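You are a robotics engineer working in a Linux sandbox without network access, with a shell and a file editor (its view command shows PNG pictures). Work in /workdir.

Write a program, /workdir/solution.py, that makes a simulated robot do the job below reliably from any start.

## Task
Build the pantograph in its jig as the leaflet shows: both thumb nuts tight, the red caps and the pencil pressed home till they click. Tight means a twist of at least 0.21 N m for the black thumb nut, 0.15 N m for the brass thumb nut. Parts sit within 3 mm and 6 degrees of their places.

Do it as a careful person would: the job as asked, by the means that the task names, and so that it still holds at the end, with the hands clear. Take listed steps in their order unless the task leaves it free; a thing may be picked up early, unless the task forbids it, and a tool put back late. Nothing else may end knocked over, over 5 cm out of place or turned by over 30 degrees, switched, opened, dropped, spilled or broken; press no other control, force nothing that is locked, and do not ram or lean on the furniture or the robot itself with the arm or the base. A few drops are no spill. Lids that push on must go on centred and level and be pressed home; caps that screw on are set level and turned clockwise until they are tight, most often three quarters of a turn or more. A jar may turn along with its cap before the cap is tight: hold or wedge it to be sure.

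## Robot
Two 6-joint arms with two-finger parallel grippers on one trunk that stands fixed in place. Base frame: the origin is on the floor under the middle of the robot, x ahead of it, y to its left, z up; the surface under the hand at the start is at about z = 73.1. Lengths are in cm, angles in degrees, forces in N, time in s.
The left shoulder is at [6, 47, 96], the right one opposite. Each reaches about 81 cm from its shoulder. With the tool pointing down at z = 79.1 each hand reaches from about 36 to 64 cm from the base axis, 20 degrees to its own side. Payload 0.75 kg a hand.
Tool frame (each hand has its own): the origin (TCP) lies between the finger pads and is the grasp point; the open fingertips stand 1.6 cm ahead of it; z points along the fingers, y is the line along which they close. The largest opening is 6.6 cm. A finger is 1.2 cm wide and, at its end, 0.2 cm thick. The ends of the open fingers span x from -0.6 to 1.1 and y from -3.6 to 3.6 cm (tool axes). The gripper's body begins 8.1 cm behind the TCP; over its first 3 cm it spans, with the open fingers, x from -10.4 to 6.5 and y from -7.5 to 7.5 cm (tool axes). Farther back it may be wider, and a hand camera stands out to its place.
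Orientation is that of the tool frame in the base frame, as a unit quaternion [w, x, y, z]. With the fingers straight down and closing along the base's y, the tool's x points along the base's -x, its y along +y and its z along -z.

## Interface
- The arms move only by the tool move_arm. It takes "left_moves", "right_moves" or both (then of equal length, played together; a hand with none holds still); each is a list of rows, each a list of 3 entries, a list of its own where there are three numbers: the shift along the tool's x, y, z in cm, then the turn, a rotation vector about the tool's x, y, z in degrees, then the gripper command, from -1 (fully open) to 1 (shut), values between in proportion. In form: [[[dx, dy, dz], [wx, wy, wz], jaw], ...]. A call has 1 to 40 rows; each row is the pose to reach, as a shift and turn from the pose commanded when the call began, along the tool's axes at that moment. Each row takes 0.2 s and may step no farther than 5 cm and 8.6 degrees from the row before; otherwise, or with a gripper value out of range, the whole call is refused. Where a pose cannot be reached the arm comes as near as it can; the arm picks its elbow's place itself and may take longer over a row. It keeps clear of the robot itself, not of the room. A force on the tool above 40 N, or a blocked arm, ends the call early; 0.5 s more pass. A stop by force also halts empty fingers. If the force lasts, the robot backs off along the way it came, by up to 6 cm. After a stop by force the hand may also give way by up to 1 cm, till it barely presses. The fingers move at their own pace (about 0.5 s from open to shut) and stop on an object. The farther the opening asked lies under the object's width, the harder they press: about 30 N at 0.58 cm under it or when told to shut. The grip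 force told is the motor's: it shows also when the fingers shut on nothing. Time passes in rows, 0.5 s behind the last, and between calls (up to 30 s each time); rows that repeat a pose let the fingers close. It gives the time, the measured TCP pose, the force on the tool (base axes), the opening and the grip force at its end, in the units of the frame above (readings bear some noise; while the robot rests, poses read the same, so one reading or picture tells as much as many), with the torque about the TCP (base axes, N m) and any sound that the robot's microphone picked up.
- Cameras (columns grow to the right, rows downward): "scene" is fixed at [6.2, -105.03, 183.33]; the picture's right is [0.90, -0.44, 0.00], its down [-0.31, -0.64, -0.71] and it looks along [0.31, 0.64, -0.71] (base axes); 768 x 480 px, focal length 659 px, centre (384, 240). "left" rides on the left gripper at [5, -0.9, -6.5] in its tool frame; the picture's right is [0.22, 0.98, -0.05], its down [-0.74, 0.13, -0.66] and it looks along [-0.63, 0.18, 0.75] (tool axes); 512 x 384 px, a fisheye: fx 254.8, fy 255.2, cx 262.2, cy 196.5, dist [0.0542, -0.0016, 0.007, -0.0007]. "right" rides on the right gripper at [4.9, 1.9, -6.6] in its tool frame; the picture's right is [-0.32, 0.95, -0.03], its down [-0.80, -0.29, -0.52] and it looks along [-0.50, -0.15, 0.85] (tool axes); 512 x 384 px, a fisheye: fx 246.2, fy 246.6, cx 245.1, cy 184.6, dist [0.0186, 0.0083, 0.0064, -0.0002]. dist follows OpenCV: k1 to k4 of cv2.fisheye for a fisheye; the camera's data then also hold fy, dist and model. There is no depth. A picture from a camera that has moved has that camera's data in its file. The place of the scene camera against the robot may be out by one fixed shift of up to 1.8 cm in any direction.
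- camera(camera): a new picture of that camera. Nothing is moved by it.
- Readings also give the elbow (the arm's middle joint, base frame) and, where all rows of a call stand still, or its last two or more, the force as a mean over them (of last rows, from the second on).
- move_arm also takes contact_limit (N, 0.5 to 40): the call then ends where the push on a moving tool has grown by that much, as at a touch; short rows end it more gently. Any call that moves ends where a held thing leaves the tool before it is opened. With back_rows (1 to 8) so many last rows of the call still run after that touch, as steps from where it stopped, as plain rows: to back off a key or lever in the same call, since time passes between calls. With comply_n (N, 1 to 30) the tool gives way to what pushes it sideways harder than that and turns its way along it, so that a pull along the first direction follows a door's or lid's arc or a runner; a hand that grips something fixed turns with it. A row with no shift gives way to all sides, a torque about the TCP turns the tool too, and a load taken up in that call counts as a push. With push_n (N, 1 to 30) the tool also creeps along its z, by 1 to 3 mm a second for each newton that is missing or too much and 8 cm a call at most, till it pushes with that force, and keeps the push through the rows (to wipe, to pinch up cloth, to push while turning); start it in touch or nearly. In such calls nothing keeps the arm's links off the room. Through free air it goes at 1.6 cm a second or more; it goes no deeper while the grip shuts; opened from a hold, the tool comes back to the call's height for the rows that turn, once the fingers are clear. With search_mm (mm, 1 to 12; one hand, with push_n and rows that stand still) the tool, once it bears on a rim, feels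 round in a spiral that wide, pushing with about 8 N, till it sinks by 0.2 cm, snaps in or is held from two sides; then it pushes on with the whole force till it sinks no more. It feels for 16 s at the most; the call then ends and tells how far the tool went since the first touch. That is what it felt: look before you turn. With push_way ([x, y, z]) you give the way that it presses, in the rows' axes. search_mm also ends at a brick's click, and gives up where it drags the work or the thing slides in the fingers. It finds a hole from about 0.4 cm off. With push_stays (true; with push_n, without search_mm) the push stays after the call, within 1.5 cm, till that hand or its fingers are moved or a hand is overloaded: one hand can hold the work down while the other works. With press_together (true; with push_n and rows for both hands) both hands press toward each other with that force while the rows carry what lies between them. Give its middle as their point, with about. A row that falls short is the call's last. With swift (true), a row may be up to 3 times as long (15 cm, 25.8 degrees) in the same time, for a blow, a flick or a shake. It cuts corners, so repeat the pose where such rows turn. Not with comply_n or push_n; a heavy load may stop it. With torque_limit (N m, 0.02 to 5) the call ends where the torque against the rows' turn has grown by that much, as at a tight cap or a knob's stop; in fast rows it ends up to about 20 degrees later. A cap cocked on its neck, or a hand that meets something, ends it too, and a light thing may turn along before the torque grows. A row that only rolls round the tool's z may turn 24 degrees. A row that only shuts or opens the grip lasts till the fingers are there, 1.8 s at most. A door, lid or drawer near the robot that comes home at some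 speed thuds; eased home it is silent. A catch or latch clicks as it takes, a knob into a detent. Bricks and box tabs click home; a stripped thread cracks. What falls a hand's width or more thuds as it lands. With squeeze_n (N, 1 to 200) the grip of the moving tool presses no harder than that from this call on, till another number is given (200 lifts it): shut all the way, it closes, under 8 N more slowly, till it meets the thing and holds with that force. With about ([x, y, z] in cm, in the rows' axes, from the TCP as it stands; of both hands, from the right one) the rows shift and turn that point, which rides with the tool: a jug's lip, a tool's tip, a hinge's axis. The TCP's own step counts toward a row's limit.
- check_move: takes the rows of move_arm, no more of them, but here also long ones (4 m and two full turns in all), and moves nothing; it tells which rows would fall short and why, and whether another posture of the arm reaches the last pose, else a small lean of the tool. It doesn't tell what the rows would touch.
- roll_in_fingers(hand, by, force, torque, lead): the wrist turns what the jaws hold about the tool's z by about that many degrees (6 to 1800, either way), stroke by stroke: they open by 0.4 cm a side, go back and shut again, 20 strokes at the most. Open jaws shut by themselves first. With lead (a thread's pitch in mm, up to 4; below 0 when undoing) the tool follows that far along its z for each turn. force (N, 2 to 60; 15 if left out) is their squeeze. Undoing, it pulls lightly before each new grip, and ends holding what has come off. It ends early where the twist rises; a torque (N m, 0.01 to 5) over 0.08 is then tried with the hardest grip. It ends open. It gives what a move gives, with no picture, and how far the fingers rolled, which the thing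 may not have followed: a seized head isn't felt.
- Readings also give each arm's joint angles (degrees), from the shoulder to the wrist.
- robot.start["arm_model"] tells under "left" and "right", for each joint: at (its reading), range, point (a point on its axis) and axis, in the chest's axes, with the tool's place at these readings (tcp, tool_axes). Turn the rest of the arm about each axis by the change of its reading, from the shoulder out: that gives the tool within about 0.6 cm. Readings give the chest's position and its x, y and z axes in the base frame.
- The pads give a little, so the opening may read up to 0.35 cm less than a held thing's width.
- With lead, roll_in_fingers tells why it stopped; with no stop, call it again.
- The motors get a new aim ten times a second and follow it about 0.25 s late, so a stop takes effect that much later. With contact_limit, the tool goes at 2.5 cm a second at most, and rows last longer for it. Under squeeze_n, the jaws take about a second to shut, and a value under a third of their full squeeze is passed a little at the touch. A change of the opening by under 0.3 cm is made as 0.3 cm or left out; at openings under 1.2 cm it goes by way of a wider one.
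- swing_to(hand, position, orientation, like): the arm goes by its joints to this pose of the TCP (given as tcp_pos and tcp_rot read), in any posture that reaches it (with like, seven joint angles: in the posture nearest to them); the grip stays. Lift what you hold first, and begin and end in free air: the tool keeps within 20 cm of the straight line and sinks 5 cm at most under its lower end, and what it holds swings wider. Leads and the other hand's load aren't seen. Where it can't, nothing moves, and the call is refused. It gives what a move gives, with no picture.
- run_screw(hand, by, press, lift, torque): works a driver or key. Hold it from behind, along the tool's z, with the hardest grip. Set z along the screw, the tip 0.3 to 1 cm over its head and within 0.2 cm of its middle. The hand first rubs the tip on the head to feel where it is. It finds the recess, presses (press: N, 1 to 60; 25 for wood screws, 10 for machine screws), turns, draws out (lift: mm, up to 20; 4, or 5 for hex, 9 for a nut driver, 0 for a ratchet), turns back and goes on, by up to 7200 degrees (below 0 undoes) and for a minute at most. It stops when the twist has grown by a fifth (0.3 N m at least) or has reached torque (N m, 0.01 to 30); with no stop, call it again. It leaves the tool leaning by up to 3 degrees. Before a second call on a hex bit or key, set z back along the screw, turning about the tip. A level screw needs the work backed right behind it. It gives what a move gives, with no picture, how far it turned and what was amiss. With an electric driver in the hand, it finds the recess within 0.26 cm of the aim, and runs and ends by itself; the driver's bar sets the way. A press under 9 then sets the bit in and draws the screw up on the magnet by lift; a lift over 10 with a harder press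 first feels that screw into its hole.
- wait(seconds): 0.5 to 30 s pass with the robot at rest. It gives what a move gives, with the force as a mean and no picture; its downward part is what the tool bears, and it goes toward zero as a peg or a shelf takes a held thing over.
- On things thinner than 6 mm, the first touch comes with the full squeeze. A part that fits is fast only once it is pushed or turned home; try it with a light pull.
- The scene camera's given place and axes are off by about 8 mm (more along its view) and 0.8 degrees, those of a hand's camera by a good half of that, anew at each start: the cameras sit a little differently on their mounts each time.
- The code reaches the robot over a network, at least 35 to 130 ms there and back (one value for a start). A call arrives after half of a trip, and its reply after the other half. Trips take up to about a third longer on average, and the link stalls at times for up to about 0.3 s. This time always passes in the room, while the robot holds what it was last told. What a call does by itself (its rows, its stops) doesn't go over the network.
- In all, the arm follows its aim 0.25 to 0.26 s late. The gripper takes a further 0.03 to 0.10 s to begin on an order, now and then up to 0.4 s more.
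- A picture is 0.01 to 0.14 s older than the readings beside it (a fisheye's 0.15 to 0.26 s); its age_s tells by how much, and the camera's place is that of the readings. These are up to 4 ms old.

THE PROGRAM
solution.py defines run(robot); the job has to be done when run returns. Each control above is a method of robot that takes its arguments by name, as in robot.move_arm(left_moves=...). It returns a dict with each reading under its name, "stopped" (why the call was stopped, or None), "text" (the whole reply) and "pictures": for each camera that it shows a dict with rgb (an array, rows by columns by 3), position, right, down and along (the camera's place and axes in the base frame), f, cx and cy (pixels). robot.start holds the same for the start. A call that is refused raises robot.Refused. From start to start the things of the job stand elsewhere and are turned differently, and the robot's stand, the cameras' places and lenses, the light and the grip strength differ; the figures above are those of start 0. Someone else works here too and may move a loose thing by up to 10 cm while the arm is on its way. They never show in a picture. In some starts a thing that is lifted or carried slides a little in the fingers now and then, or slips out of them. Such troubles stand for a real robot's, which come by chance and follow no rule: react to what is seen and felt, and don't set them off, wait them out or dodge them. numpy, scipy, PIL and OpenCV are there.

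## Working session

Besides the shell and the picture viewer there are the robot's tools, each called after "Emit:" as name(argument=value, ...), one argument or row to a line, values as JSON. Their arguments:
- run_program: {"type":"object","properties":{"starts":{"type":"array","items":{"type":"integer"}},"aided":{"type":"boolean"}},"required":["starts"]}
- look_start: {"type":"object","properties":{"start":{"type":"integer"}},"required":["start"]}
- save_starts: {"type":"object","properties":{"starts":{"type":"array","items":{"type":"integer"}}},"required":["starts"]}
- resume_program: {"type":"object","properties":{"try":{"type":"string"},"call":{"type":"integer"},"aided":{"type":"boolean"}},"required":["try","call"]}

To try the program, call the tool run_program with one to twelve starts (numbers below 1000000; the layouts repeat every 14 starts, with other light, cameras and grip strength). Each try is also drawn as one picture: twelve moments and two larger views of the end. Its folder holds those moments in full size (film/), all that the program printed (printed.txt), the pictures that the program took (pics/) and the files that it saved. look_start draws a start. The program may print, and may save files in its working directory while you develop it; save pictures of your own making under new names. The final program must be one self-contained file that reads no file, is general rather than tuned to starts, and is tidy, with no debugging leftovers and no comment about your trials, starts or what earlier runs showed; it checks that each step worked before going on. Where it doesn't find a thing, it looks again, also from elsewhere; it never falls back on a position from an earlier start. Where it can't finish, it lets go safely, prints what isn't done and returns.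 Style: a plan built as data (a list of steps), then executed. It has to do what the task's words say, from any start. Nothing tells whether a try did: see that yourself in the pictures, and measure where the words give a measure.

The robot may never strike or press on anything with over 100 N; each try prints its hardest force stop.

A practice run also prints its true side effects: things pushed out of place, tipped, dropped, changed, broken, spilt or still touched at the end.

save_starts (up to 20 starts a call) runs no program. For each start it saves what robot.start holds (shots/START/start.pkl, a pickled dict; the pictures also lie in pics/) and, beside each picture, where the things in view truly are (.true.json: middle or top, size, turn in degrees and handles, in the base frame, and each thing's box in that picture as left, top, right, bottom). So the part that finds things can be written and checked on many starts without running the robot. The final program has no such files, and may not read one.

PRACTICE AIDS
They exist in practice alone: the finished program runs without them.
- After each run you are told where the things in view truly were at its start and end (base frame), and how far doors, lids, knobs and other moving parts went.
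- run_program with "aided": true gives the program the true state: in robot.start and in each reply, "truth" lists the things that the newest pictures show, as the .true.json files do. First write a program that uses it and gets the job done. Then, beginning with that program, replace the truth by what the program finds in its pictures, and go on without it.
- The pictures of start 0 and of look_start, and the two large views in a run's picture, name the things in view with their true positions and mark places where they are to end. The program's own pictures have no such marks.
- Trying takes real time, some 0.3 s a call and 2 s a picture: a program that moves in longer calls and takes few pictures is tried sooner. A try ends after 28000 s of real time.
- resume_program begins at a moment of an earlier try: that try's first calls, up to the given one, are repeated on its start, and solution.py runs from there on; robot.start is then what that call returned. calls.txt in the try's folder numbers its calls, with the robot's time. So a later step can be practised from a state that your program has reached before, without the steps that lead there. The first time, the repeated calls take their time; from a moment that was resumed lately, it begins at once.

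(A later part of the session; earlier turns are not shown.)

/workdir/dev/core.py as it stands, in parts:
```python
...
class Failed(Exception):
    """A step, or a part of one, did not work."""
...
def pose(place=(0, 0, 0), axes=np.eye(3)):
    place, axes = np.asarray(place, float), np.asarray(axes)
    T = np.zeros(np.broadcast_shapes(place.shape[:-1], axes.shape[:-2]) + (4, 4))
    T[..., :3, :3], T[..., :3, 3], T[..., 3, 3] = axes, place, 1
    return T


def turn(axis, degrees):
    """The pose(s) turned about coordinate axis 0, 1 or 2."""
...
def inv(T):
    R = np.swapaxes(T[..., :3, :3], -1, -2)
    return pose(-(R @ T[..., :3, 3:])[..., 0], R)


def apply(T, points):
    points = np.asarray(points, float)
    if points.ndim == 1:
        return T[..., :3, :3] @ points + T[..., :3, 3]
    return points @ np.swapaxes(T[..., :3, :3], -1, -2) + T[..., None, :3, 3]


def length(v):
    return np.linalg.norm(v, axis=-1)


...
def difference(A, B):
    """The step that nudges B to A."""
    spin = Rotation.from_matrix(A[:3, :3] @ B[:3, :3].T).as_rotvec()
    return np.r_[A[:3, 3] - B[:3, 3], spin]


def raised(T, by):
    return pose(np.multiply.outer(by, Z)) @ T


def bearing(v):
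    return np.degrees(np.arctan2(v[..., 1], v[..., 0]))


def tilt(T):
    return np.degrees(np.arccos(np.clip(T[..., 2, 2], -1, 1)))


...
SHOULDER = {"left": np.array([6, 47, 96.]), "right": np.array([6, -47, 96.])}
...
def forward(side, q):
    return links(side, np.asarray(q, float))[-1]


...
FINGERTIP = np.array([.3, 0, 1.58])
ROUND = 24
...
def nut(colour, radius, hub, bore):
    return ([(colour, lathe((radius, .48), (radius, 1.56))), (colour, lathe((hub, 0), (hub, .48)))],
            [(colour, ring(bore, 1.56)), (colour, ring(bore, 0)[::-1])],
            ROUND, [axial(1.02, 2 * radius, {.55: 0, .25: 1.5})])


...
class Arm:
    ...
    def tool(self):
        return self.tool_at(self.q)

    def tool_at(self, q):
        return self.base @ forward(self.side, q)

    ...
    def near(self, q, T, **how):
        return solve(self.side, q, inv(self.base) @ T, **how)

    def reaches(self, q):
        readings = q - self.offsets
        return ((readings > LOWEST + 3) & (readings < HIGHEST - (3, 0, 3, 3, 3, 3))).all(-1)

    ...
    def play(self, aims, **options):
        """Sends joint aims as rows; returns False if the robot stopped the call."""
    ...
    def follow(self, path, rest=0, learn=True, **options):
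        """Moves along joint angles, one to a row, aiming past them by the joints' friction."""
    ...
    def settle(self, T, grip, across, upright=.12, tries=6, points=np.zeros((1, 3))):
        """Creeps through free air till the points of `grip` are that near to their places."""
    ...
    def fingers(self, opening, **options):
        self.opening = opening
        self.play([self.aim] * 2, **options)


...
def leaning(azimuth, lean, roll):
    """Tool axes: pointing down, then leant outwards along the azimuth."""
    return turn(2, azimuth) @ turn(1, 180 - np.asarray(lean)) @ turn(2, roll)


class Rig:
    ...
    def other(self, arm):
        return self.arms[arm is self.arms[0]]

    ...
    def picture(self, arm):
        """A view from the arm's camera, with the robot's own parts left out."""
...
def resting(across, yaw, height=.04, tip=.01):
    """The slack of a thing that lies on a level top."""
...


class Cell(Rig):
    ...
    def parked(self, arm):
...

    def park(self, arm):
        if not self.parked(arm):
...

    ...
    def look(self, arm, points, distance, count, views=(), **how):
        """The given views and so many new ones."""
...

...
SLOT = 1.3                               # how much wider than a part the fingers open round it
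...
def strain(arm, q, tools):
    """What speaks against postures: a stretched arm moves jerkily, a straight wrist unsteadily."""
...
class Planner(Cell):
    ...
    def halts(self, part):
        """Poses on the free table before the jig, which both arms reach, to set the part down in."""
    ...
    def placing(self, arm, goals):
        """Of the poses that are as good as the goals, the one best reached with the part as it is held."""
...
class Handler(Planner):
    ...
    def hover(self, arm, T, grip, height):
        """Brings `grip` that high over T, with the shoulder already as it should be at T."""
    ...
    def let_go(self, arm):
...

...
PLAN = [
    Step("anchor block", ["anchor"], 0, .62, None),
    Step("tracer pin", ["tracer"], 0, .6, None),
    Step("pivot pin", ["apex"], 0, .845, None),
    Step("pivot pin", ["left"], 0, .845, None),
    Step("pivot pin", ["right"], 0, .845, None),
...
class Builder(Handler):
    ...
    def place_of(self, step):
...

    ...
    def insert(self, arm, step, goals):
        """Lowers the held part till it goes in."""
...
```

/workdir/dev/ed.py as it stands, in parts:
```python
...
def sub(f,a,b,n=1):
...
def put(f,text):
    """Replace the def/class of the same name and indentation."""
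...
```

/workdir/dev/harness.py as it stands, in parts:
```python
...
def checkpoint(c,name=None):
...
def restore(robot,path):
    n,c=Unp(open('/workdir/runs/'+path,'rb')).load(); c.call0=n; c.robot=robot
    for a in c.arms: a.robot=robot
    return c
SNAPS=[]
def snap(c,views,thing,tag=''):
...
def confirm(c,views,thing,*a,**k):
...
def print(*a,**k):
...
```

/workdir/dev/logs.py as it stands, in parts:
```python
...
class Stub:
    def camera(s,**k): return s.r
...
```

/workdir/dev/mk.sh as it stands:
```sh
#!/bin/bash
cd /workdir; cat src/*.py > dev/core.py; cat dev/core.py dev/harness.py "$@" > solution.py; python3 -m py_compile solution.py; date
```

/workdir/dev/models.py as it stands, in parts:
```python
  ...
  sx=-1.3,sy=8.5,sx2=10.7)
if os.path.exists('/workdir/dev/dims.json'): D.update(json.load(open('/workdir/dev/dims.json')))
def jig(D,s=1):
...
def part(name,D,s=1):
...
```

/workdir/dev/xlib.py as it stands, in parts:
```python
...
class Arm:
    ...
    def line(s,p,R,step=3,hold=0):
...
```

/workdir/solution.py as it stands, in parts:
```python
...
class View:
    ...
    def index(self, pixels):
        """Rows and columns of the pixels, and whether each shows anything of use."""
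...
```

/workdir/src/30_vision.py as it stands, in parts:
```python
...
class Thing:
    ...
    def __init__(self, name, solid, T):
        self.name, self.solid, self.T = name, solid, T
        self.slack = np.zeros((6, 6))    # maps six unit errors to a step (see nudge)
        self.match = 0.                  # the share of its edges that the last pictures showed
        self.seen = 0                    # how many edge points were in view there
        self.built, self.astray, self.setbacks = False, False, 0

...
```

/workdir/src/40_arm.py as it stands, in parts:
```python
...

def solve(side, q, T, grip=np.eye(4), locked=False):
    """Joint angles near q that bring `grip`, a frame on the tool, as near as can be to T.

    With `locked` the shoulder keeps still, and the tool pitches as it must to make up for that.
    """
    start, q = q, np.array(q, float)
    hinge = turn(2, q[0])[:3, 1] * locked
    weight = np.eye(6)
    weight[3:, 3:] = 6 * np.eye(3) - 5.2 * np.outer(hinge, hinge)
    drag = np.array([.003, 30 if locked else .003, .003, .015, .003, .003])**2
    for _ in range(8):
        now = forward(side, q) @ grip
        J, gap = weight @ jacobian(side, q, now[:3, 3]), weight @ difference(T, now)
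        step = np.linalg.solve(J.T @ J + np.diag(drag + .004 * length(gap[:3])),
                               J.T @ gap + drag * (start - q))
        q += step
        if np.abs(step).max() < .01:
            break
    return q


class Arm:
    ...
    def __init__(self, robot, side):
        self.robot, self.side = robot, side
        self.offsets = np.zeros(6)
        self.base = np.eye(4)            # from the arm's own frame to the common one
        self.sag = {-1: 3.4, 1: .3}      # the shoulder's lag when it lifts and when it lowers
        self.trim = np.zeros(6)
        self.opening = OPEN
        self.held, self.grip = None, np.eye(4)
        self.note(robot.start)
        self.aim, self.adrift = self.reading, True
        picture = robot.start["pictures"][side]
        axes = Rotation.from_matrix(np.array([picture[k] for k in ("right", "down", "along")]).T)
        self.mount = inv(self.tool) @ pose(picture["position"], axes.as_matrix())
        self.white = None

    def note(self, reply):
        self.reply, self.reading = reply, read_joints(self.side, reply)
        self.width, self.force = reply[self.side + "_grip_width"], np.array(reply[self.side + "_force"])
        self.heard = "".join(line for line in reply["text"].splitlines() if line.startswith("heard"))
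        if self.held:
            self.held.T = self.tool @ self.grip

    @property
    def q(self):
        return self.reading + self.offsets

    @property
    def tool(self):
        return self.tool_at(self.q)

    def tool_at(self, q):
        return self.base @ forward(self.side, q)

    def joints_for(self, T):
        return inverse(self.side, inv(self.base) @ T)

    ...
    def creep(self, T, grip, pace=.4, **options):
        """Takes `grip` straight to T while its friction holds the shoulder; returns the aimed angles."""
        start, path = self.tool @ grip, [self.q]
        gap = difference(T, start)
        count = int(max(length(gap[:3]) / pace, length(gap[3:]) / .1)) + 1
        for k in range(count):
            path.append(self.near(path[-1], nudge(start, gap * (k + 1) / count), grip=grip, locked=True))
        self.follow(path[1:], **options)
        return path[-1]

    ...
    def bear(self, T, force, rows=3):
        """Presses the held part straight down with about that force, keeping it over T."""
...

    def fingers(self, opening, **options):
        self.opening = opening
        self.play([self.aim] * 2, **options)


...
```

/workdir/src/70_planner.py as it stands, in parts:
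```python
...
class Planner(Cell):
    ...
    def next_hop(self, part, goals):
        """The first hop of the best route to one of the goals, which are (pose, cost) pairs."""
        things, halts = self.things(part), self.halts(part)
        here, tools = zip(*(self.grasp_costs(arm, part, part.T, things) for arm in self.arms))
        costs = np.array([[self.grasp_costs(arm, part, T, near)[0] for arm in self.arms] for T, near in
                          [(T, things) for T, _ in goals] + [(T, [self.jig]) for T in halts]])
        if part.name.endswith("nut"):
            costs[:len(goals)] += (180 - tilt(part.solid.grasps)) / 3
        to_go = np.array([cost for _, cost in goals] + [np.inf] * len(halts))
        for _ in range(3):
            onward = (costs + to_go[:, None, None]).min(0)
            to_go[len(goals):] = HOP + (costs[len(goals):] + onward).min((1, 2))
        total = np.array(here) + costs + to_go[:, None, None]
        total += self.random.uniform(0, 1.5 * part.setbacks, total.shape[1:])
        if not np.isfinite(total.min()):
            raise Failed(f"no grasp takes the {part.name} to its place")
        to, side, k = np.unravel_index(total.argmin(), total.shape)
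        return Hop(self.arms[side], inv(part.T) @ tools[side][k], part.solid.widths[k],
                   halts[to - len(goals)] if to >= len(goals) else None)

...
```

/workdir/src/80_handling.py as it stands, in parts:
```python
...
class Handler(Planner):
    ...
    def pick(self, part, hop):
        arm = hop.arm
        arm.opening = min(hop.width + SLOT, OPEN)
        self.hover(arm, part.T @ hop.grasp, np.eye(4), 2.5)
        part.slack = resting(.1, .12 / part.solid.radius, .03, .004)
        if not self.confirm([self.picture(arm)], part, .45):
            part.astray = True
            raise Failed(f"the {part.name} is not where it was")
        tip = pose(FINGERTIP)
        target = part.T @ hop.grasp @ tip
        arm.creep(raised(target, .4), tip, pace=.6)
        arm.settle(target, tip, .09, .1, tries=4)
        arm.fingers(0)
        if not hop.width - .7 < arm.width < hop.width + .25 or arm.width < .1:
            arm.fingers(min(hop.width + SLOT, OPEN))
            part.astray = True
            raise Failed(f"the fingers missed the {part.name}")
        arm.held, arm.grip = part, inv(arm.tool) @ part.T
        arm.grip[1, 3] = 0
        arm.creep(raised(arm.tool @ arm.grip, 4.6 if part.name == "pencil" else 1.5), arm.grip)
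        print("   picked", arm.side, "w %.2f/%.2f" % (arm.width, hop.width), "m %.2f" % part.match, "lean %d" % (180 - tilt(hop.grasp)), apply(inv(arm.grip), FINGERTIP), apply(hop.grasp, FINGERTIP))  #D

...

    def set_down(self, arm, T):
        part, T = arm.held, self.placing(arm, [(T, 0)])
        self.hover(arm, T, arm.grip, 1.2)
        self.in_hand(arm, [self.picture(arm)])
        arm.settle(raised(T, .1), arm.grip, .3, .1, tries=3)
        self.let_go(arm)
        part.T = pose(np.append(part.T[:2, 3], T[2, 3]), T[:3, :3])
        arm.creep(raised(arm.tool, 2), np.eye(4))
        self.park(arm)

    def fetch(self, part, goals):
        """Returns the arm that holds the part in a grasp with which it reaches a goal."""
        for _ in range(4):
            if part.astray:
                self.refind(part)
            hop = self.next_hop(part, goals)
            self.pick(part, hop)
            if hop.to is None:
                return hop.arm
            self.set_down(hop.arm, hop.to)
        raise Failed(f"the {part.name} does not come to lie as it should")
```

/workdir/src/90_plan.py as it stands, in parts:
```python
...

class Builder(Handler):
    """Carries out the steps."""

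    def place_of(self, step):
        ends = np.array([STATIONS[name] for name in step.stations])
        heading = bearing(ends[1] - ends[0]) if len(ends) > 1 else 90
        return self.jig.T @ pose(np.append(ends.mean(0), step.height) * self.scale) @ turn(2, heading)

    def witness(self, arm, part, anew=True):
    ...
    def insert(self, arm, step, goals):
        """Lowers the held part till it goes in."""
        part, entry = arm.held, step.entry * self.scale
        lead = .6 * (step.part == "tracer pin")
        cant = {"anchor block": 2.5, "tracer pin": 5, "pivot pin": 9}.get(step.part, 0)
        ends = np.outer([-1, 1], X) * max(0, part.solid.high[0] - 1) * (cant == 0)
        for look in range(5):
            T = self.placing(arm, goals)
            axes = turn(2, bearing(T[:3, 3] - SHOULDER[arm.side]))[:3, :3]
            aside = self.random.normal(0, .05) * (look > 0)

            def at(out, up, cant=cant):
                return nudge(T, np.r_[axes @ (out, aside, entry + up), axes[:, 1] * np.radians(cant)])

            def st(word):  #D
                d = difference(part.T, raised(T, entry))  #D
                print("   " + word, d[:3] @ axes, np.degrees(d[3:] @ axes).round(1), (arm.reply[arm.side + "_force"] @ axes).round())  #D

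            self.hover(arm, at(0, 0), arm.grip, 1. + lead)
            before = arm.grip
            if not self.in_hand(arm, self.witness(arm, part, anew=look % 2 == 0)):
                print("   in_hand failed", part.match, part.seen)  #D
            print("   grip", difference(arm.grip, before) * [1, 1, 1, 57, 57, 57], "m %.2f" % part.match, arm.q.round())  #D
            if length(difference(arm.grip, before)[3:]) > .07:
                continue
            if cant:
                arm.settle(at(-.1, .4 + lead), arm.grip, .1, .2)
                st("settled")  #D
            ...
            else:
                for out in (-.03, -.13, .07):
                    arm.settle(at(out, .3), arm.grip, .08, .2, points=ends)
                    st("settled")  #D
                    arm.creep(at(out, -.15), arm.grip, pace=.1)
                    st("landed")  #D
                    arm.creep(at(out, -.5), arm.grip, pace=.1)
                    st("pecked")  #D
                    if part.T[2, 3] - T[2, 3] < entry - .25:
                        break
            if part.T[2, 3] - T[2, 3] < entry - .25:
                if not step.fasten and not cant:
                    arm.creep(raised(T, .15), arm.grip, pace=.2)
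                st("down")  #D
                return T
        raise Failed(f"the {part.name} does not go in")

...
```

```bash
cd /workdir && cat > dev/x14.py <<'E'
def stroke(arm,T,grip,way,pace=5):
    T=pose(T[:3,3])@turn(2,bearing((arm.tool@grip)[:3,0])); path=[arm.q]
    while True:
        T=T@turn(2,way*pace)
        q=arm.near(path[-1],T,grip=grip,locked=True)
        if not arm.reaches(q) or abs(q[5])>168 or tilt(arm.tool_at(q)@grip)>4: return path,T@turn(2,-way*pace)
        path.append(q)
def twist(arm): return -float(np.array(arm.reply[arm.side+'_ft_torque'])@arm.tool[:3,2])
def main(robot):
    c=restore(robot,'028_start13/cell_0484.pkl')
    step=PLAN[12]; T=c.place_of(step); arm=c.arms[1]; part=arm.held
    c.park(c.arms[0])
    axes=turn(2,bearing(T[:3,3]-SHOULDER[arm.side]))[:3,:3]
    grip=pose((.1,0,1.58+.65))@turn(1,180)
    def st(w):
        d=difference(arm.tool@grip,T); print('  ',w,d[:3]@axes,(arm.force@axes).round(),arm.width,'tw %.3f'%twist(arm),round(arm.q[5],1))
    def tr():
        robot.camera(camera='right'); t={x['name']:x for x in robot.truth}
        a,b=t.get(step.part),t.get('tracer pin')
        print('   truth',a and (a['centre'],a['yaw'],a.get('tilt')),b and (b['centre'],b['yaw'],b.get('tilt')))
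    h=.5
    for k in range(9):
        c.let_go(arm)
        path,E=stroke(arm,raised(T,h+.4),grip,1,7.5); arm.follow(path[1:]); st('back')
        arm.settle(raised(E,-.4),grip,.1,.15,tries=3); st('set')
        arm.fingers(0); st('shut')
        path,E=stroke(arm,raised(T,h-.3),grip,-1,4); ok=arm.follow(path[1:],torque_limit=.08); st('turned'); tr()
        h=max(0,h-.09)
        if not ok: break
    print(checkpoint(c))
    for k in range(40):
        arm.play([arm.aim+(0,0,0,0,0,1.5)]); st('tight')
        if k%10==9: tr()
        if arm.heard: break
    tr()
E
dev/mk.sh dev/x14.py
```

```text
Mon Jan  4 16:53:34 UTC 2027
```

Emit:
resume_program(
  try="028_start13",
  call=484,
  aided=true,
)

```text
start 13: the program ran to its end; ended at 1086 s after 46 calls; force stops 0; side effects: pg nut is still touched; picture: runs/029_start13/film.png
truly, at the start (base frame, cm): anchor block middle [63.1, -37.7, 74.9], turned -148.0 degrees; tracer pin middle [58.4, -48.5, 75.1], turned -92.0 degrees; pivot pin middle [48.9, -38.3, 75.2], turned 164.0 degrees; pivot pin middle [45.8, -41.1, 75.2], turned -68.0 degrees; pivot pin middle [46.9, -46.2, 75.2], turned 179.0 degrees; anchor bar middle [51.2, 38.3, 74.3], turned 178.0 degrees; pencil bar middle [50.7, 32.5, 75.0], turned 176.0 degrees; short bar middle [44.7, 28.6, 74.3], turned 171.0 degrees; short bar middle [45.0, 23.2, 74.3], turned -19.0 degrees; black thumb nut middle [65.2, -44.7, 74.1], turned 96.0 degrees; brass thumb nut middle [56.4, -42.1, 74.1], turned -13.0 degrees; pivot cap middle [51.6, -36.3, 74.1], turned 85.0 degrees; pivot cap middle [51.3, -39.8, 74.1], turned -7.0 degrees; pivot cap middle [51.0, -45.5, 74.1], turned 120.0 degrees; green pencil middle [65.1, -48.8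, 78.2], turned 178.0 degrees; parts board middle [56.5, -42.3, 75.3], turned -92.0 degrees
truly, at the end (base frame, cm): anchor block middle [46.3, 12.8, 75.2], turned -94.0 degrees; tracer pin middle [44.8, -5.2, 75.5], turned -6.0 degrees; anchor bar middle [56.2, 3.0, 75.4], turned -44.0 degrees; pencil bar middle [54.9, -15.0, 76.8], turned -144.0 degrees; short bar middle [50.6, -1.1, 76.0], turned 36.0 degrees; short bar middle [49.9, -10.1, 75.4], turned -44.0 degrees; black thumb nut middle [65.1, -44.7, 74.1], turned 96.0 degrees; brass thumb nut middle [44.8, -5.2, 77.3], turned -154.0 degrees; pivot cap middle [54.9, -15.0, 77.1], turned 91.0 degrees; pivot cap middle [56.2, 3.0, 77.1], turned 116.0 degrees; pivot cap middle [66.2, -6.8, 77.1], turned 61.0 degrees; green pencil middle [65.0, -48.8, 78.2], turned 178.0 degrees; leaflet middle [81.3, -0.8, 86.7], turned -101.0 degrees; parts board middle [51.4, 30.8, 73.4], turned -91.0 degrees; parts board middle [56.5, -42.2, 75.3], turned -92.0 degrees
CRASH IndexError('index 0 is out of bounds for axis 0 with size 0') [('follow', 812)]
```

```bash
cd /workdir && cat runs/029*/trace.txt | cut -c1-260
```

```text
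  back [0.11 -0.08 1.03] [-10. -1. -2.] 3.78 tw -0.020 -167.9
  set [0.01 -0.01 0.44] [12. -0. -0.] 3.78 tw -0.010 -167.9
  shut [0.01 0. 0.39] [16. -0. 3.] 2.48 tw -0.011 -167.8
  turned [-0.18 0. 0.43] [0. -1. 1.] 2.48 tw 0.011 164.0
  truth ([44.8, -5.2, 77.7], -134.0, 2) ([44.9, -5.2, 75.6], -9.0, 2)
  back [0.22 0. 1.07] [-11. 0. -0.] 3.77 tw 0.061 -165.7
  set [0.06 -0.07 0.53] [-5. -1. -2.] 3.77 tw 0.072 -165.7
  shut [0.03 -0.03 0.53] [-8. -1. -1.] 2.48 tw -0.001 -165.7
  turned [-0.18 -0.01 0.57] [-14. -1. 0.] 2.48 tw 0.020 166.0
  truth ([44.7, -5.3, 77.5], -104.0, 4) ([44.8, -5.2, 75.6], -8.0, 4)
  back [0.15 0.04 0.97] [3. 0. 0.] 3.78 tw -0.041 -163.4
  set [0.06 0.03 0.44] [10. 1. 0.] 3.78 tw -0.015 -163.5
  shut [0.08 0.05 0.41] [11. 1. 2.] 2.48 tw 0.003 -163.5
  turned [-0.14 0.03 0.35] [4. -0. 0.] 2.48 tw 0.018 164.0
  truth ([44.8, -5.3, 77.4], -69.0, 4) ([44.8, -5.2, 75.5], -8.0, 4)
  back [0.23 0.04 0.84] [6. 0. -2.] 3.78 tw 0.013 -165.5
  set [0. -0.03 0.17] [-8. -1. -2.] 3.78 tw -0.002 -165.7
  shut [0. -0.02 0.21] [-6. -0. 0.] 2.48 tw 0.017 -165.8
  turned [-0.09 -0.16 0.2] [-7. -1. 6.] 2.48 tw 0.064 -78.1
  truth ([44.9, -5.4, 77.3], -155.0, 6) ([44.9, -5.2, 75.5], -7.0, 6)
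  back [0.14 0.11 0.65] [12. 1. -1.] 3.77 tw -0.063 -167.9
  set [-0.05 0.03 -0.07] [12. 0. -1.] 3.77 tw -0.022 -168.0
  shut [-0.14 0.04 -0.08] [-8. -1. -1.] 2.48 tw 0.026 -168.0
cpu 1 calls 46
```

```bash
cd /workdir && python3 - <<'E'
import sys; sys.path.insert(0,'dev')
from ed import *
sub('dev/x14.py',"""        path,E=stroke(arm,raised(T,h+.4),grip,1,7.5); arm.follow(path[1:]); st('back')
        arm.settle(raised(E,-.4),grip,.1,.15,tries=3); st('set')
        arm.fingers(0); st('shut')
        path,E=stroke(arm,raised(T,h-.3),grip,-1,4);""","""        if tilt(arm.tool@grip)>2: c.hover(arm,pose(T[:3,3]+h*Z)@turn(2,bearing((arm.tool@grip)[:3,0])),grip,1.2); st('hover')
        path,E=stroke(arm,raised(T,h+.4),grip,1,7.5); arm.follow(path[1:]); st('back')
        arm.settle(raised(E,-.4),grip,.1,.15,tries=3); st('set')
        arm.fingers(0); st('shut')
        path,E=stroke(arm,arm.tool@grip,grip,-1,4);""")
sub('dev/x14.py',"round(arm.q[5],1))","arm.q[[1,2,5]],'tilt %.1f'%tilt(arm.tool@grip))")
sub('dev/x14.py',"grip)>4:","grip)>6:")
E
dev/mk.sh dev/x14.py
```

```text
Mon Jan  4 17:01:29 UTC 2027
```

Emit:
resume_program(
  try="028_start13",
  call=484,
  aided=true,
)

```text
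start 13: the program ran to its end; ended at 1196 s after 104 calls; force stops 0; side effects: pg nut is still touched; picture: runs/030_start13/film.png
truly, at the start (base frame, cm): anchor block middle [63.1, -37.7, 74.9], turned -148.0 degrees; tracer pin middle [58.4, -48.5, 75.1], turned -92.0 degrees; pivot pin middle [48.9, -38.3, 75.2], turned 164.0 degrees; pivot pin middle [45.8, -41.1, 75.2], turned -68.0 degrees; pivot pin middle [46.9, -46.2, 75.2], turned 179.0 degrees; anchor bar middle [51.2, 38.3, 74.3], turned 178.0 degrees; pencil bar middle [50.7, 32.5, 75.0], turned 176.0 degrees; short bar middle [44.7, 28.6, 74.3], turned 171.0 degrees; short bar middle [45.0, 23.2, 74.3], turned -19.0 degrees; black thumb nut middle [65.2, -44.7, 74.1], turned 96.0 degrees; brass thumb nut middle [56.4, -42.1, 74.1], turned -13.0 degrees; pivot cap middle [51.6, -36.3, 74.1], turned 85.0 degrees; pivot cap middle [51.3, -39.8, 74.1], turned -7.0 degrees; pivot cap middle [51.0, -45.5, 74.1], turned 120.0 degrees; green pencil middle [65.1, -48.8, 78.2], turned 178.0 degrees; parts board middle [56.5, -42.3, 75.3], turned -92.0 degrees
truly, at the end (base frame, cm): anchor block middle [46.3, 12.8, 75.2], turned -94.0 degrees; tracer pin middle [44.9, -5.1, 75.5], turned -6.0 degrees; anchor bar middle [56.3, 3.0, 75.4], turned -45.0 degrees; pencil bar middle [54.9, -14.9, 76.8], turned -144.0 degrees; short bar middle [50.6, -1.1, 76.0], turned 35.0 degrees; short bar middle [49.8, -10.0, 75.5], turned -45.0 degrees; black thumb nut middle [65.1, -44.7, 74.1], turned 96.0 degrees; brass thumb nut middle [44.9, -5.1, 77.1], turned -132.0 degrees; pivot cap middle [54.8, -14.9, 77.2], turned 91.0 degrees; pivot cap middle [56.3, 2.9, 77.1], turned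 115.0 degrees; pivot cap middle [66.2, -6.8, 77.1], turned 61.0 degrees; green pencil middle [65.0, -48.8, 78.2], turned 178.0 degrees; leaflet middle [81.3, -0.8, 86.7], turned -101.0 degrees; parts board middle [51.4, 30.8, 73.4], turned -91.0 degrees; parts board middle [56.5, -42.2, 75.3], turned -92.0 degrees
```

```bash
cd /workdir && cat runs/030*/trace.txt | cut -c1-300 | grep -v -e back -e "set "
```

```text
  shut [0.05 -0.05 0.36] [-1. 1. 1.] 2.48 tw 0.041 [56.28 51.62 -167.8] tilt 1.5
  turned [-0.05 -0.05 0.42] [5. -0. -1.] 2.48 tw 0.010 [56.2 51.63 163.72] tilt 1.3
  truth ([44.9, -5.2, 77.6], -134.0, 2) ([44.9, -5.1, 75.6], -5.0, 2)
  shut [-0.01 -0.04 0.38] [11. 0. -1.] 2.48 tw -0.011 [56.2 51.73 -166.59] tilt 1.4
  turned [-0.14 0.01 0.3] [-2. 0. -0.] 2.48 tw 0.070 [56.19 51.9 165.1] tilt 1.2
  truth ([44.8, -5.2, 77.4], -106.0, 2) ([44.9, -5.2, 75.5], -8.0, 2)
  shut [-0.03 -0. 0.35] [6. -0. 0.] 2.48 tw -0.008 [56.18 51.83 -164.68] tilt 1.4
  turned [-0.12 -0.02 0.45] [-5. -1. -0.] 2.48 tw 0.029 [56.15 51.68 167.09] tilt 1.1
  truth ([44.8, -5.2, 77.5], -77.0, 1) ([44.9, -5.2, 75.6], -9.0, 1)
  shut [0.09 0.01 0.28] [3. 0. 0.] 2.48 tw 0.041 [56.1 52.14 -162.77] tilt 1.9
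  turned [-0.03 -0.04 0.43] [-12. -1. -2.] 2.48 tw 0.081 [56.05 51.93 164.75] tilt 1.5
  truth ([44.8, -5.2, 77.5], -44.0, 3) ([44.9, -5.2, 75.7], -5.0, 3)
  shut [-0.06 -0.03 0.09] [9. 1. 0.] 2.48 tw 0.001 [55.99 52.72 -164.89] tilt 1.7
  turned [-0.15 -0.01 0.17] [-4. -0. -3.] 2.48 tw 0.077 [56.06 52.42 166.59] tilt 1.4
  truth ([44.8, -5.2, 77.3], -15.0, 1) ([44.9, -5.2, 75.6], -9.0, 1)
  shut [0.03 -0.05 0.12] [2. 0. 0.] 2.48 tw -0.020 [56.02 52.62 -162.76] tilt 1.9
  [58] move_arm: stopped in row 24 (right hand): the torque grew by the amount asked; the commanded pose is now the measured one []
  turned [0.01 -0.02 0.16] [-2. -1. 0.] 2.48 tw -0.157 [55.93 52.71 -69.2] tilt 2.3
  truth ([44.9, -5.2, 77.2], -106.0, 1) ([44.9, -5.2, 75.6], -5.0, 1)
543
  tight [0.01 -0.01 0.16] [7. -1. 1.] 2.48 tw 0.051 [55.92 52.75 -69.09] tilt 2.3
  tight [0.01 -0.01 0.16] [3. -0. -0.] 2.48 tw 0.200 [55.93 52.72 -67.9] tilt 2.3
  tight [-0.01 -0.01 0.16] [3. 0. -0.] 2.48 tw 0.162 [55.93 52.71 -66.68] tilt 2.2
  tight [-0.01 -0.01 0.16] [1. 0. 0.] 2.48 tw 0.170 [55.93 52.72 -64.86] tilt 2.2
  tight [-0. -0.01 0.16] [3. -0. 1.] 2.48 tw 0.239 [55.93 52.72 -63.77] tilt 2.3
  tight [-0.01 -0.01 0.16] [1. 1. 0.] 2.48 tw 0.188 [55.93 52.72 -62.09] tilt 2.2
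  tight [0. -0.01 0.16] [7. -0. -1.] 2.48 tw 0.161 [55.92 52.75 -60.47] tilt 2.3
  tight [-0.01 -0.01 0.16] [8. 1. 0.] 2.46 tw 0.149 [55.92 52.75 -58.96] tilt 2.3
  tight [-0.02 -0. 0.16] [3. 0. -0.] 2.45 tw 0.128 [55.93 52.71 -57.39] tilt 2.2
  tight [-0.02 -0. 0.16] [2. 1. -0.] 2.44 tw 0.090 [55.93 52.72 -55.68] tilt 2.2
  truth ([44.9, -5.2, 77.2], -112.0, 2) ([44.9, -5.1, 75.5], -6.0, 2)
  tight [-0.01 -0. 0.16] [2. -0. 0.] 2.43 tw 0.140 [55.93 52.72 -54.15] tilt 2.3
  tight [-0.01 -0. 0.16] [8. 0. 1.] 2.42 tw 0.159 [55.92 52.75 -52.87] tilt 2.3
  tight [-0.02 -0.01 0.16] [8. 0. -1.] 2.41 tw 0.069 [55.92 52.75 -51.56] tilt 2.3
  tight [-0.02 -0.02 0.15] [3. -0. 0.] 2.41 tw 0.206 [55.93 52.75 -50.29] tilt 2.3
  tight [-0.02 -0.02 0.15] [1. -1. 0.] 2.41 tw 0.228 [55.93 52.75 -48.86] tilt 2.3
  tight [-0.03 -0.02 0.15] [1. -0. 1.] 2.41 tw 0.208 [55.92 52.75 -47.5] tilt 2.3
  tight [-0.02 -0.02 0.16] [1. -1. 0.] 2.41 tw 0.248 [55.92 52.75 -45.98] tilt 2.3
  tight [-0.03 -0.03 0.15] [1. -1. -0.] 2.41 tw 0.247 [55.92 52.76 -44.46] tilt 2.3
  tight [-0.03 -0.03 0.15] [1. -1. -1.] 2.41 tw 0.277 [55.92 52.76 -43.11] tilt 2.3
  tight [-0.03 -0.03 0.15] [-0. -1. 0.] 2.41 tw 0.306 [55.92 52.75 -41.76] tilt 2.3
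  truth ([44.9, -5.2, 77.2], -120.0, 1) ([44.9, -5.1, 75.5], -6.0, 1)
  tight [-0.03 -0.05 0.15] [-2. -1. -1.] 2.41 tw 0.336 [55.92 52.75 -40.05] tilt 2.3
  tight [-0.03 -0.04 0.15] [-1. -1. -0.] 2.41 tw 0.337 [55.92 52.75 -38.76] tilt 2.3
  tight [-0.03 -0.06 0.15] [-2. -1. 0.] 2.41 tw 0.369 [55.92 52.76 -37.03] tilt 2.3
  tight [-0.04 -0.05 0.16] [-6. -2. 0.] 2.41 tw 0.416 [55.93 52.72 -35.6] tilt 2.2
  tight [-0.04 -0.08 0.18] [-5. -1. 0.] 2.42 tw 0.408 [55.91 52.71 -34.27] tilt 2.3
  tight [-0.05 -0.08 0.18] [-6. -2. 0.] 2.42 tw 0.416 [55.91 52.71 -32.76] tilt 2.2
  tight [-0.06 -0.09 0.18] [-7. -2. 0.] 2.42 tw 0.376 [55.91 52.72 -31.17] tilt 2.2
  tight [-0.08 -0.09 0.18] [-8. -1. 0.] 2.42 tw 0.435 [55.92 52.7 -29.66] tilt 2.2
  tight [-0.08 -0.09 0.18] [-8. -1. 1.] 2.43 tw 0.456 [55.91 52.71 -28.29] tilt 2.2
  tight [-0.09 -0.09 0.18] [-3. -2. 1.] 2.42 tw 0.451 [55.91 52.72 -26.97] tilt 2.1
  truth ([44.9, -5.2, 77.2], -131.0, 1) ([44.9, -5.1, 75.5], -6.0, 1)
  tight [-0.11 -0.09 0.18] [3. -0. 1.] 2.42 tw 0.432 [55.89 52.75 -25.68] tilt 2.1
  tight [-0.17 -0.1 0.17] [-8. -1. -0.] 2.44 tw 0.367 [55.91 52.72 -23.47] tilt 2.0
  tight [-0.17 -0.1 0.17] [-13. -1. 0.] 2.45 tw 0.383 [55.91 52.71 -22.66] tilt 1.9
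  tight [-0.18 -0.11 0.16] [-5. -0. 1.] 2.46 tw 0.347 [55.91 52.73 -20.79] tilt 1.9
  tight [-0.19 -0.1 0.12] [-10. -1. 1.] 2.46 tw 0.317 [55.92 52.8 -19.16] tilt 1.9
  tight [-0.2 -0.11 0.15] [6. -1. 2.] 2.46 tw 0.351 [55.89 52.8 -17.66] tilt 1.9
  tight [-0.24 -0.09 0.14] [-7. -1. 0.] 2.45 tw 0.163 [55.9 52.79 -15.96] tilt 1.8
  tight [-0.29 -0.08 0.05] [-4. -1. 3.] 2.43 tw 0.177 [55.93 52.92 -14.02] tilt 1.7
  tight [-0.29 -0.08 0.05] [-5. -1. 2.] 2.43 tw 0.302 [55.93 52.93 -13.2] tilt 1.7
  tight [-0.33 -0.07 0.05] [-6. -1. 2.] 2.41 tw 0.250 [55.93 52.92 -11.36] tilt 1.6
  truth ([44.9, -5.1, 77.1], -132.0, 0) ([44.9, -5.1, 75.5], -6.0, 0)
  truth ([44.9, -5.1, 77.1], -132.0, 0) ([44.9, -5.1, 75.5], -6.0, 0)
cpu 1 calls 104
```

```bash
cd /workdir
python3 - <<'E'
import sys; sys.path.insert(0,'dev')
from ed import *
sub('src/40_arm.py','''        self.heard = "".join(line for line in reply["text"].splitlines() if line.startswith("heard"))
''','''        self.heard += "".join(line for line in reply["text"].splitlines() if line.startswith("heard"))
''')
sub('src/40_arm.py','''        self.held, self.grip = None, np.eye(4)
''','''        self.held, self.grip = None, np.eye(4)
        self.heard = ""
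''')
sub('src/40_arm.py','''    def tool_at(self, q):''','''    @property
    def twist(self):
        """The torque with which the hand turns clockwise about its own axis."""
        return -np.dot(self.reply[self.side + "_ft_torque"], forward(self.side, self.reading)[:3, 2])

    def tool_at(self, q):''')
sub('src/40_arm.py','''    def fingers(self''','''    def arc(self, T, grip, pace):
        """Joint angles that turn `grip` about the vertical through T, as far as a still shoulder allows."""
        heading, path = bearing((self.tool @ grip)[:3, 0]), [self.q]
        while True:
            q = self.near(path[-1], pose(T[:3, 3]) @ turn(2, heading + pace * len(path)), grip=grip, locked=True)
            if not self.reaches(q) or abs(q[5]) > 168 or tilt(self.tool_at(q) @ grip) > 4.5:
                return path[1:]
            path.append(q)

    def fingers(self''')
sub('src/70_planner.py','''        if part.name.endswith("nut"):
            costs[:len(goals)] += (180 - tilt(part.solid.grasps)) / 3
''','')
sub('src/80_handling.py','''        arm.held, arm.grip = part, inv(arm.tool) @ part.T
''','''        arm.held, arm.grip, arm.heard = part, inv(arm.tool) @ part.T, ""
''')
E
grep -h "heard" runs/02[67]*/trace.txt | cut -c1-250
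```

```text
  [17] move_arm: None ['heard: snap']
  [22] move_arm: stopped in row 2 (right hand): the force on the tool passed its limit at 46 N (the readings are from after the stop); the commanded pose is now the measured one ['heard: pop', 'stops so far: 1, the hardest at 46 N', 'stopped in row 2
  [69] move_arm: stopped in row 29 (right hand): the force on the tool passed its limit at 48 N (the readings are from after the stop); the commanded pose is now the measured one ['heard: thud', 'stops so far: 2, the hardest at 48 N', 'stopped in row
  [24] move_arm: None ['heard: snap']
  [50] move_arm: None ['heard: snap']
  [86] move_arm: None ['heard: snap']
  [112] roll_in_fingers: the grip shut on nothing ['heard: thud', 'fingers rolled: 140.0', 'strokes: 2', 'stopped: the grip shut on nothing']
```

```bash
cd /workdir && python3 - <<'E'
import sys; sys.path.insert(0,'dev')
from ed import *
f='src/40_arm.py'
sub(f,'''def solve(side, q, T, grip=np.eye(4), locked=False):''','''def solve(side, q, T, grip=np.eye(4), hinge=None):''')
sub(f,'''    With `locked` the shoulder keeps still, and the tool pitches as it must to make up for that.
    """
    start, q = q, np.array(q, float)
    hinge = turn(2, q[0])[:3, 1] * locked
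    weight = np.eye(6)
    weight[3:, 3:] = 6 * np.eye(3) - 5.2 * np.outer(hinge, hinge)
    drag = np.array([.003, 30 if locked else .003, .003, .015, .003, .003])**2
''','''    With a `hinge` the shoulder keeps still, and the tool turns about that axis to make up for it.
    """
    start, q = q, np.array(q, float)
    weight, drag = np.diag([1, 1, 1, 6, 6, 6.]), np.array([.003, .003, .003, .015, .003, .003])**2
    if hinge is not None:
        weight[3:, 3:] -= 5.2 * np.outer(hinge, hinge)
        drag[1] = 900
''')
sub(f,'''        start, path = self.tool @ grip, [self.q]
''','''        start, path, hinge = self.tool @ grip, [self.q], turn(2, self.q[0])[:3, 1]
''')
sub(f,"(k + 1) / count), grip=grip, locked=True))","(k + 1) / count), grip=grip, hinge=hinge))")
put(f,'''
    def arc(self, T, grip, pace):
        """Joint angles that turn `grip` about the vertical through T, as far as a still shoulder allows."""
        heading, path, leans = bearing((self.tool @ grip)[:3, 0]), [self.q], [90]
        while True:
            hinge = (forward(self.side, path[-1]) if tilt(grip) < 177 else turn(2, self.q[0]))[:3, 1]
            q = self.near(path[-1], pose(T[:3, 3]) @ turn(2, heading + pace * len(path)), grip=grip, hinge=hinge)
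            leans.append(tilt(self.tool_at(q) @ grip))
            if abs(q[5]) > max(166, abs(path[-1][5])) or leans[-1] > max(4.5, leans[-2]):
                return path[1:] or path
            path.append(q)
''')
sub('src/80_handling.py',"grip=grip, locked=True)","grip=grip, hinge=turn(2, q[0])[:3, 1])")
E
cat > src/85_fasten.py <<'E'
# --------------------------------------------------------------- making fast

TIGHT = {"brass thumb nut": .15, "black thumb nut": .21}     # N m
THREAD = .1                                                  # how far a nut sinks in a turn


class Fastener(Handler):
    """Presses parts home and tightens nuts."""

    def press(self, arm, T):
        """Bears on the held part ever harder till it clicks; returns whether it did."""
        for force in range(2, 38, 4):
            if "snap" in arm.heard or "click" in arm.heard or length(arm.force) > 33:
                break
            arm.bear(T, force)
            print("   F%d" % force, difference(arm.held.T, T) * [1, 1, 1, 57, 57, 57], arm.force.round())  #D
        arm.creep(arm.held.T, arm.grip)
        return "snap" in arm.heard or "click" in arm.heard

    def wrench(self, T):
        """The arm, and the nut's frame on its tool, that best suit turning a nut at T."""
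        choices = []
        for arm, lean in itertools.product(self.arms, range(0, 40, 5)):
            axes = leaning(bearing(T[:3, 3] - SHOULDER[arm.side]), lean, 0)
            tool = pose(T[:3, 3] + .65 * Z) @ axes @ pose(.2 * X * (lean == 0) - FINGERTIP)
            cost = strain(arm, arm.joints_for(tool), tool) + lean / 6 + 2 * (lean > 0)
            choices.append((cost, arm, inv(tool) @ T))
        return min(choices, key=lambda choice: choice[0])[1:]

    def tighten(self, arm, grip, torque):
        """Turns on by little steps; returns whether the nut came to bear the torque."""
        aim, start, twists = arm.aim, arm.q, [0]
        for q in arm.arc(arm.tool @ grip, grip, -3)[:25]:
            if not arm.play([aim + q - start] * 2):
                break
            twists.append(arm.twist)
            if np.mean(twists[-2:]) > torque:
                break
        print("   twists", np.array(twists))  #D
        return np.mean(twists[-2:]) > torque

    def screw(self, nut, T):
        """Runs a nut that sits on its stud down, stroke by stroke, till it is tight with a good margin."""
        arm, grip = self.wrench(T)
        width, height = nut.solid.widths[0], nut.T[2, 3] - T[2, 3]
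        self.park(self.other(arm))
        arm.opening = width + SLOT
        while height > -.4 and not nut.fast:
            place = raised(T, max(height, 0))
            if (arm.adrift or length((arm.tool @ grip - place)[:3, 3]) > 1
                    or abs(arm.q[1] - arm.joints_for(place @ inv(grip))[1]) > 2):
                self.hover(arm, place, grip, 2)
                arm.creep(raised(place, .5), grip)
            arm.follow(arm.arc(raised(place, .5), grip, 7.5))
            arm.settle(pose(place[:3, 3]) @ turn(2, bearing((arm.tool @ grip)[:3, 0])), grip, .1, .15, tries=3)
            arm.fingers(0)
            if abs(arm.width - width) > .4:
                nut.astray = True
                self.let_go(arm)
                raise Failed(f"the fingers missed the {nut.name}")
            stroke = arm.arc(arm.tool @ grip, grip, -6)
            if not arm.follow(stroke, torque_limit=.08):
                nut.fast = self.tighten(arm, grip, 1.5 * TIGHT[nut.name] + .03)
            print("   stroke", len(stroke), difference(arm.tool @ grip, T)[:3], arm.q[[1, 2, 5]].round(1), "%.1f" % tilt(arm.tool @ grip), arm.force.round(), "%.2f" % arm.twist)  #D
            height -= THREAD * max(len(stroke), 8) / 60
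            self.let_go(arm)
        return arm


E
python3 - <<'E'
import sys; sys.path.insert(0,'/workdir/dev')
from ed import *
f='src/90_plan.py'
sub('src/30_vision.py',"self.built, self.astray, self.setbacks = False, False, 0","self.built, self.fast, self.astray, self.setbacks = False, False, False, 0")
sub(f,'''            self.hover(arm, at(0, 0), arm.grip, 1. + lead)
''','''            deep = entry * (step.part == "pencil")
            self.hover(arm, at(0, -deep), arm.grip, 1. + lead + deep)
''')
sub(f,"entry - .25","entry - bite",2)
sub(f,'''        lead = .6 *''','''        bite = .14 if step.fasten == "screw" else .25
        lead = .6 *''')
sub(f,'''                st("down")  #D
''','''                if deep:
                    arm.creep(raised(T, .6), arm.grip, pace=.2)
                st("down")  #D
''')
put(f,'''
    def inspect(self, part, T, arm=None, high=.15):
        """Looks for the part at about T, or up to twice `high` over it, with a hand that is near."""
        if arm:
            arm.creep(raised(arm.tool, 2.5), np.eye(4))
        part.T = raised(T, high)
        part.slack = resting(.07, .1 / part.solid.radius, .3, .1 / part.solid.radius)
        views = [self.picture(arm) for arm in self.arms if not self.parked(arm)]
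        if len(views) < 2 or not self.confirm(views, part, .45):
            arm = min(self.arms, key=lambda arm: length(part.middle - SHOULDER[arm.side]))
            views = self.look(arm, apply(part.T, part.solid.inner), 11 + part.solid.radius, 2, views, skip=[part])
            part.astray = not self.confirm(views, part, .45)
        else:
            part.astray = False
        print("   seated", not part.astray, "%.2f" % part.match, part.seen, difference(part.T, T) * [1, 1, 1, 57, 57, 57])  #D

    def sits(self, part, T, height=.25):
        """Whether the part was last seen at T, or no more than that height over it."""
        if part.astray:
            return False
        marks = np.array([-X, X, Z]) * (part.solid.high if part.solid.symmetry < ROUND else 2 * Z)
        gaps = apply(part.T, marks) - apply(T @ part.solid.spins, marks)
        return bool(((length(gaps[..., :2]) < .4) & (gaps[..., 2] < height)).all(1).any())
''')
put(f,'''
    def recover(self):
        """Puts down what the hands still hold."""
        for arm in self.arms:
            if arm.held:
                self.set_down(arm, self.halts(arm.held))

    def attempt(self, step, part):
        """One go at a step, from whatever state the part is in; returns whether the step is done."""
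        goal = self.place_of(step)
        screwed = step.fasten == "screw"
        started = (step.entry * self.scale - .05) * screwed + .25 * (not screwed)
        self.recover()
        if part.astray and length(part.T[:3, 3] - goal[:3, 3]) < 6:
            self.inspect(part, goal, high=started * .6)
        if not self.sits(part, goal, started) or (step.fasten == "press" and not part.fast):
            arm = self.fetch(part, [(goal, 0)])
            T = self.insert(arm, step, [(goal, 0)])
            if step.fasten == "press":
                part.fast = self.press(arm, T)
            self.let_go(arm)
            self.inspect(part, T, arm, started * .6)
        if screwed and self.sits(part, goal, started):
            self.inspect(part, goal, self.screw(part, goal))
        return self.sits(part, goal) and (part.fast or not step.fasten)

    def carry_out(self, step):
        """Tries a step till it is seen to be done."""
        spare = [part for part in self.parts if part.name == step.part and not part.built and part.T is not None]
        if not spare:
            raise Failed(f"no {step.part} is to be seen")
        part = min(spare, key=lambda part: length(part.middle - self.place_of(step)[:3, 3]))
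        for part.setbacks in range(5):
            try:
                part.built, trouble = self.attempt(step, part), f"the {part.name} does not sit as it should"
            except Failed as failure:
                trouble = failure
            if part.built:
                return
            print("   TROUBLE", step.stations, trouble)  #D
        raise Failed(trouble)
''')
sub('src/80_handling.py','''    def set_down(self, arm, T):
        part, T = arm.held, self.placing(arm, [(T, 0)])''','''    def set_down(self, arm, poses):
        part, T = arm.held, self.placing(arm, [(T, 0) for T in poses])''')
sub('src/80_handling.py',"self.set_down(hop.arm, hop.to)","self.set_down(hop.arm, [hop.to])")
sub('dev/harness.py',"    for a in c.arms: a.robot=robot\n","    for a in c.arms: a.robot=robot\n    for p in c.parts: p.__dict__.setdefault('fast',False)\n")
sub(f,"class Builder(Handler):","class Builder(Fastener):")
E
cd /workdir; cat > dev/x15.py <<'E'
def main(robot):
    c=restore(robot,FROM)
    for st in PLAN[sum(p.built for p in c.parts):]:
        print(checkpoint(c),st.part,st.stations)
        c.carry_out(st)
    print(checkpoint(c))
    for a in c.arms: c.park(a)
E
cat > dev/from.sh <<'E'
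#!/bin/bash
# from.sh 027_start13 417 [script]
cd /workdir; printf "FROM='%s/cell_%04d.pkl'\n" $1 $2 > tmp/from.py; dev/mk.sh ${3:-dev/x15.py} tmp/from.py
E
chmod +x dev/from.sh; dev/from.sh 027_start13 417
```

```text
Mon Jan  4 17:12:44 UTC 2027Traceback (most recent call last):
  File "<stdin>", line 41, in <module>
  File "/workdir/dev/ed.py", line 8, in put
    a=re.search(r'^%s%s %s\b'%m.groups(),s,re.M); assert a,(f,m.group(3))
                                                         ^
AssertionError: ('src/90_plan.py', 'recover')
```

Emit:
resume_program(
  try="027_start13",
  call=417,
)

```text
start 13: the program ran to its end; ended at 883 s after 15 calls; force stops 0; side effects: the hand isn't clear of pg nut; picture: runs/031_start13/film.png
truly, at the start (base frame, cm): anchor block middle [63.1, -37.7, 74.9], turned -148.0 degrees; tracer pin middle [58.4, -48.5, 75.1], turned -92.0 degrees; pivot pin middle [48.9, -38.3, 75.2], turned 164.0 degrees; pivot pin middle [45.8, -41.1, 75.2], turned -68.0 degrees; pivot pin middle [46.9, -46.2, 75.2], turned 179.0 degrees; anchor bar middle [51.2, 38.3, 74.3], turned 178.0 degrees; pencil bar middle [50.7, 32.5, 75.0], turned 176.0 degrees; short bar middle [44.7, 28.6, 74.3], turned 171.0 degrees; short bar middle [45.0, 23.2, 74.3], turned -19.0 degrees; black thumb nut middle [65.2, -44.7, 74.1], turned 96.0 degrees; brass thumb nut middle [56.4, -42.1, 74.1], turned -13.0 degrees; pivot cap middle [51.6, -36.3, 74.1], turned 85.0 degrees; pivot cap middle [51.3, -39.8, 74.1], turned -7.0 degrees; pivot cap middle [51.0, -45.5, 74.1], turned 120.0 degrees; green pencil middle [65.1, -48.8, 78.2], turned 178.0 degrees; parts board middle [56.5, -42.3, 75.3], turned -92.0 degrees
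truly, at the end (base frame, cm): anchor block middle [46.2, 12.8, 75.2], turned -94.0 degrees; tracer pin middle [44.9, -5.2, 75.5], turned -3.0 degrees; pivot pin middle [56.2, 3.0, 75.5], turned 58.0 degrees; pivot pin middle [54.9, -14.9, 75.5], turned -161.0 degrees; anchor bar middle [56.2, 3.0, 75.4], turned -45.0 degrees; pencil bar middle [54.8, -15.0, 76.8], turned -144.0 degrees; short bar middle [50.6, -1.1, 76.0], turned 35.0 degrees; short bar middle [49.9, -10.1, 75.4], turned -44.0 degrees; black thumb nut middle [65.1, -44.7, 74.1], turned 96.0 degrees; brass thumb nut middle [44.9, -5.2, 77.7], turned 12.0 degrees; pivot cap middle [54.9, -14.9, 77.1], turned 90.0 degrees; pivot cap middle [56.2, 3.0, 77.1], turned 117.0 degrees; pivot cap middle [66.2, -6.8, 77.1], turned 62.0 degrees; green pencil middle [65.0, -48.8, 78.2], turned 178.0 degrees; parts board middle [51.4, 30.8, 73.4], turned -91.0 degrees; leaflet middle [81.3, -0.8, 86.7], turned -101.0 degrees
CRASH ValueError('The truth value of an array with more than one element is ambiguous. Use a.any() or a.all()') [('carry_out', 1730), ('inspect', 1699)]
```

```bash
cd /workdir && cat runs/031*/trace.txt | cut -c1-200
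```

```text
417 brass thumb nut ['tracer']
  picked right w 2.44/2.53 m 0.84 lean 4 [0.1 0.04 0.52] [0.04 0.02 0.47]
  grip [-0.06 -0.01 0.05 -0.2 -0.69 -0.07] m 0.72 [47. 54. 53. -0. 69. 0.]
  settled [0.01 -0.06 0.32] [-0.2 0. -0.1] [10. -1. 0.]
  landed [0.06 -0.05 0.12] [-0.2 -0.3 -0.1] [9. 0. -0.]
  pecked [0.05 -0. -0.24] [-0.1 -1. -0.1] [13. 0. 5.]
  down [0.05 -0. -0.24] [-0.1 -1. -0.1] [13. 0. 5.]
cpu 4 calls 15
```

```bash
cd /workdir && python3 - <<'E'
import sys; sys.path.insert(0,'/workdir/dev')
from ed import *
f='src/90_plan.py'
s=open(f).read(); s=s[:s.index('    def carry_out')]+'''    def recover(self):
        """Puts down what the hands still hold."""
        for arm in self.arms:
            if arm.held:
                self.set_down(arm, self.halts(arm.held))

    def attempt(self, step, part):
        """One go at a step, from whatever state the part is in; returns whether the step is done."""
        goal = self.place_of(step)
        screwed = step.fasten == "screw"
        started = step.entry * self.scale - .05 if screwed else .25
        self.recover()
        if part.astray and length(part.T[:3, 3] - goal[:3, 3]) < 6:
            self.inspect(part, goal, high=started * .6)
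        if not self.sits(part, goal, started) or (step.fasten == "press" and not part.fast):
            arm = self.fetch(part, [(goal, 0)])
            T = self.insert(arm, step, [(goal, 0)])
            if step.fasten == "press":
                part.fast = self.press(arm, T)
            self.let_go(arm)
            self.inspect(part, T, arm, started * .6)
        if screwed and self.sits(part, goal, started):
            self.inspect(part, goal, self.screw(part, goal))
        return self.sits(part, goal) and (part.fast or not step.fasten)

    def carry_out(self, step):
        """Tries a step till it is seen to be done."""
        spare = [part for part in self.parts if part.name == step.part and not part.built and part.T is not None]
        if not spare:
            raise Failed(f"no {step.part} is to be seen")
        part = min(spare, key=lambda part: length(part.middle - self.place_of(step)[:3, 3]))
        for part.setbacks in range(5):
            try:
                part.built, trouble = self.attempt(step, part), f"the {part.name} does not sit as it should"
            except Failed as failure:
                trouble = failure
            if part.built:
                return
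            print("   TROUBLE", step.stations, trouble)  #D
        raise Failed(trouble)


'''
open(f,'w').write(s)
sub('src/80_handling.py','''    def set_down(self, arm, T):
        part, T = arm.held, self.placing(arm, [(T, 0)])''','''    def set_down(self, arm, poses):
        part, T = arm.held, self.placing(arm, [(T, 0) for T in poses])''')
sub('src/80_handling.py',"self.set_down(hop.arm, hop.to)","self.set_down(hop.arm, [hop.to])")
sub('dev/harness.py',"    for a in c.arms: a.robot=robot\n","    for a in c.arms: a.robot=robot\n    for p in c.parts: p.__dict__.setdefault('fast',False)\n")
sub(f,"class Builder(Handler):","class Builder(Fastener):")
E
dev/from.sh 027_start13 417; python3 -m pyflakes solution.py 2>&1 | head
```

```text
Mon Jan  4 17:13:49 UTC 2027
python3.13: No module named pyflakes
```

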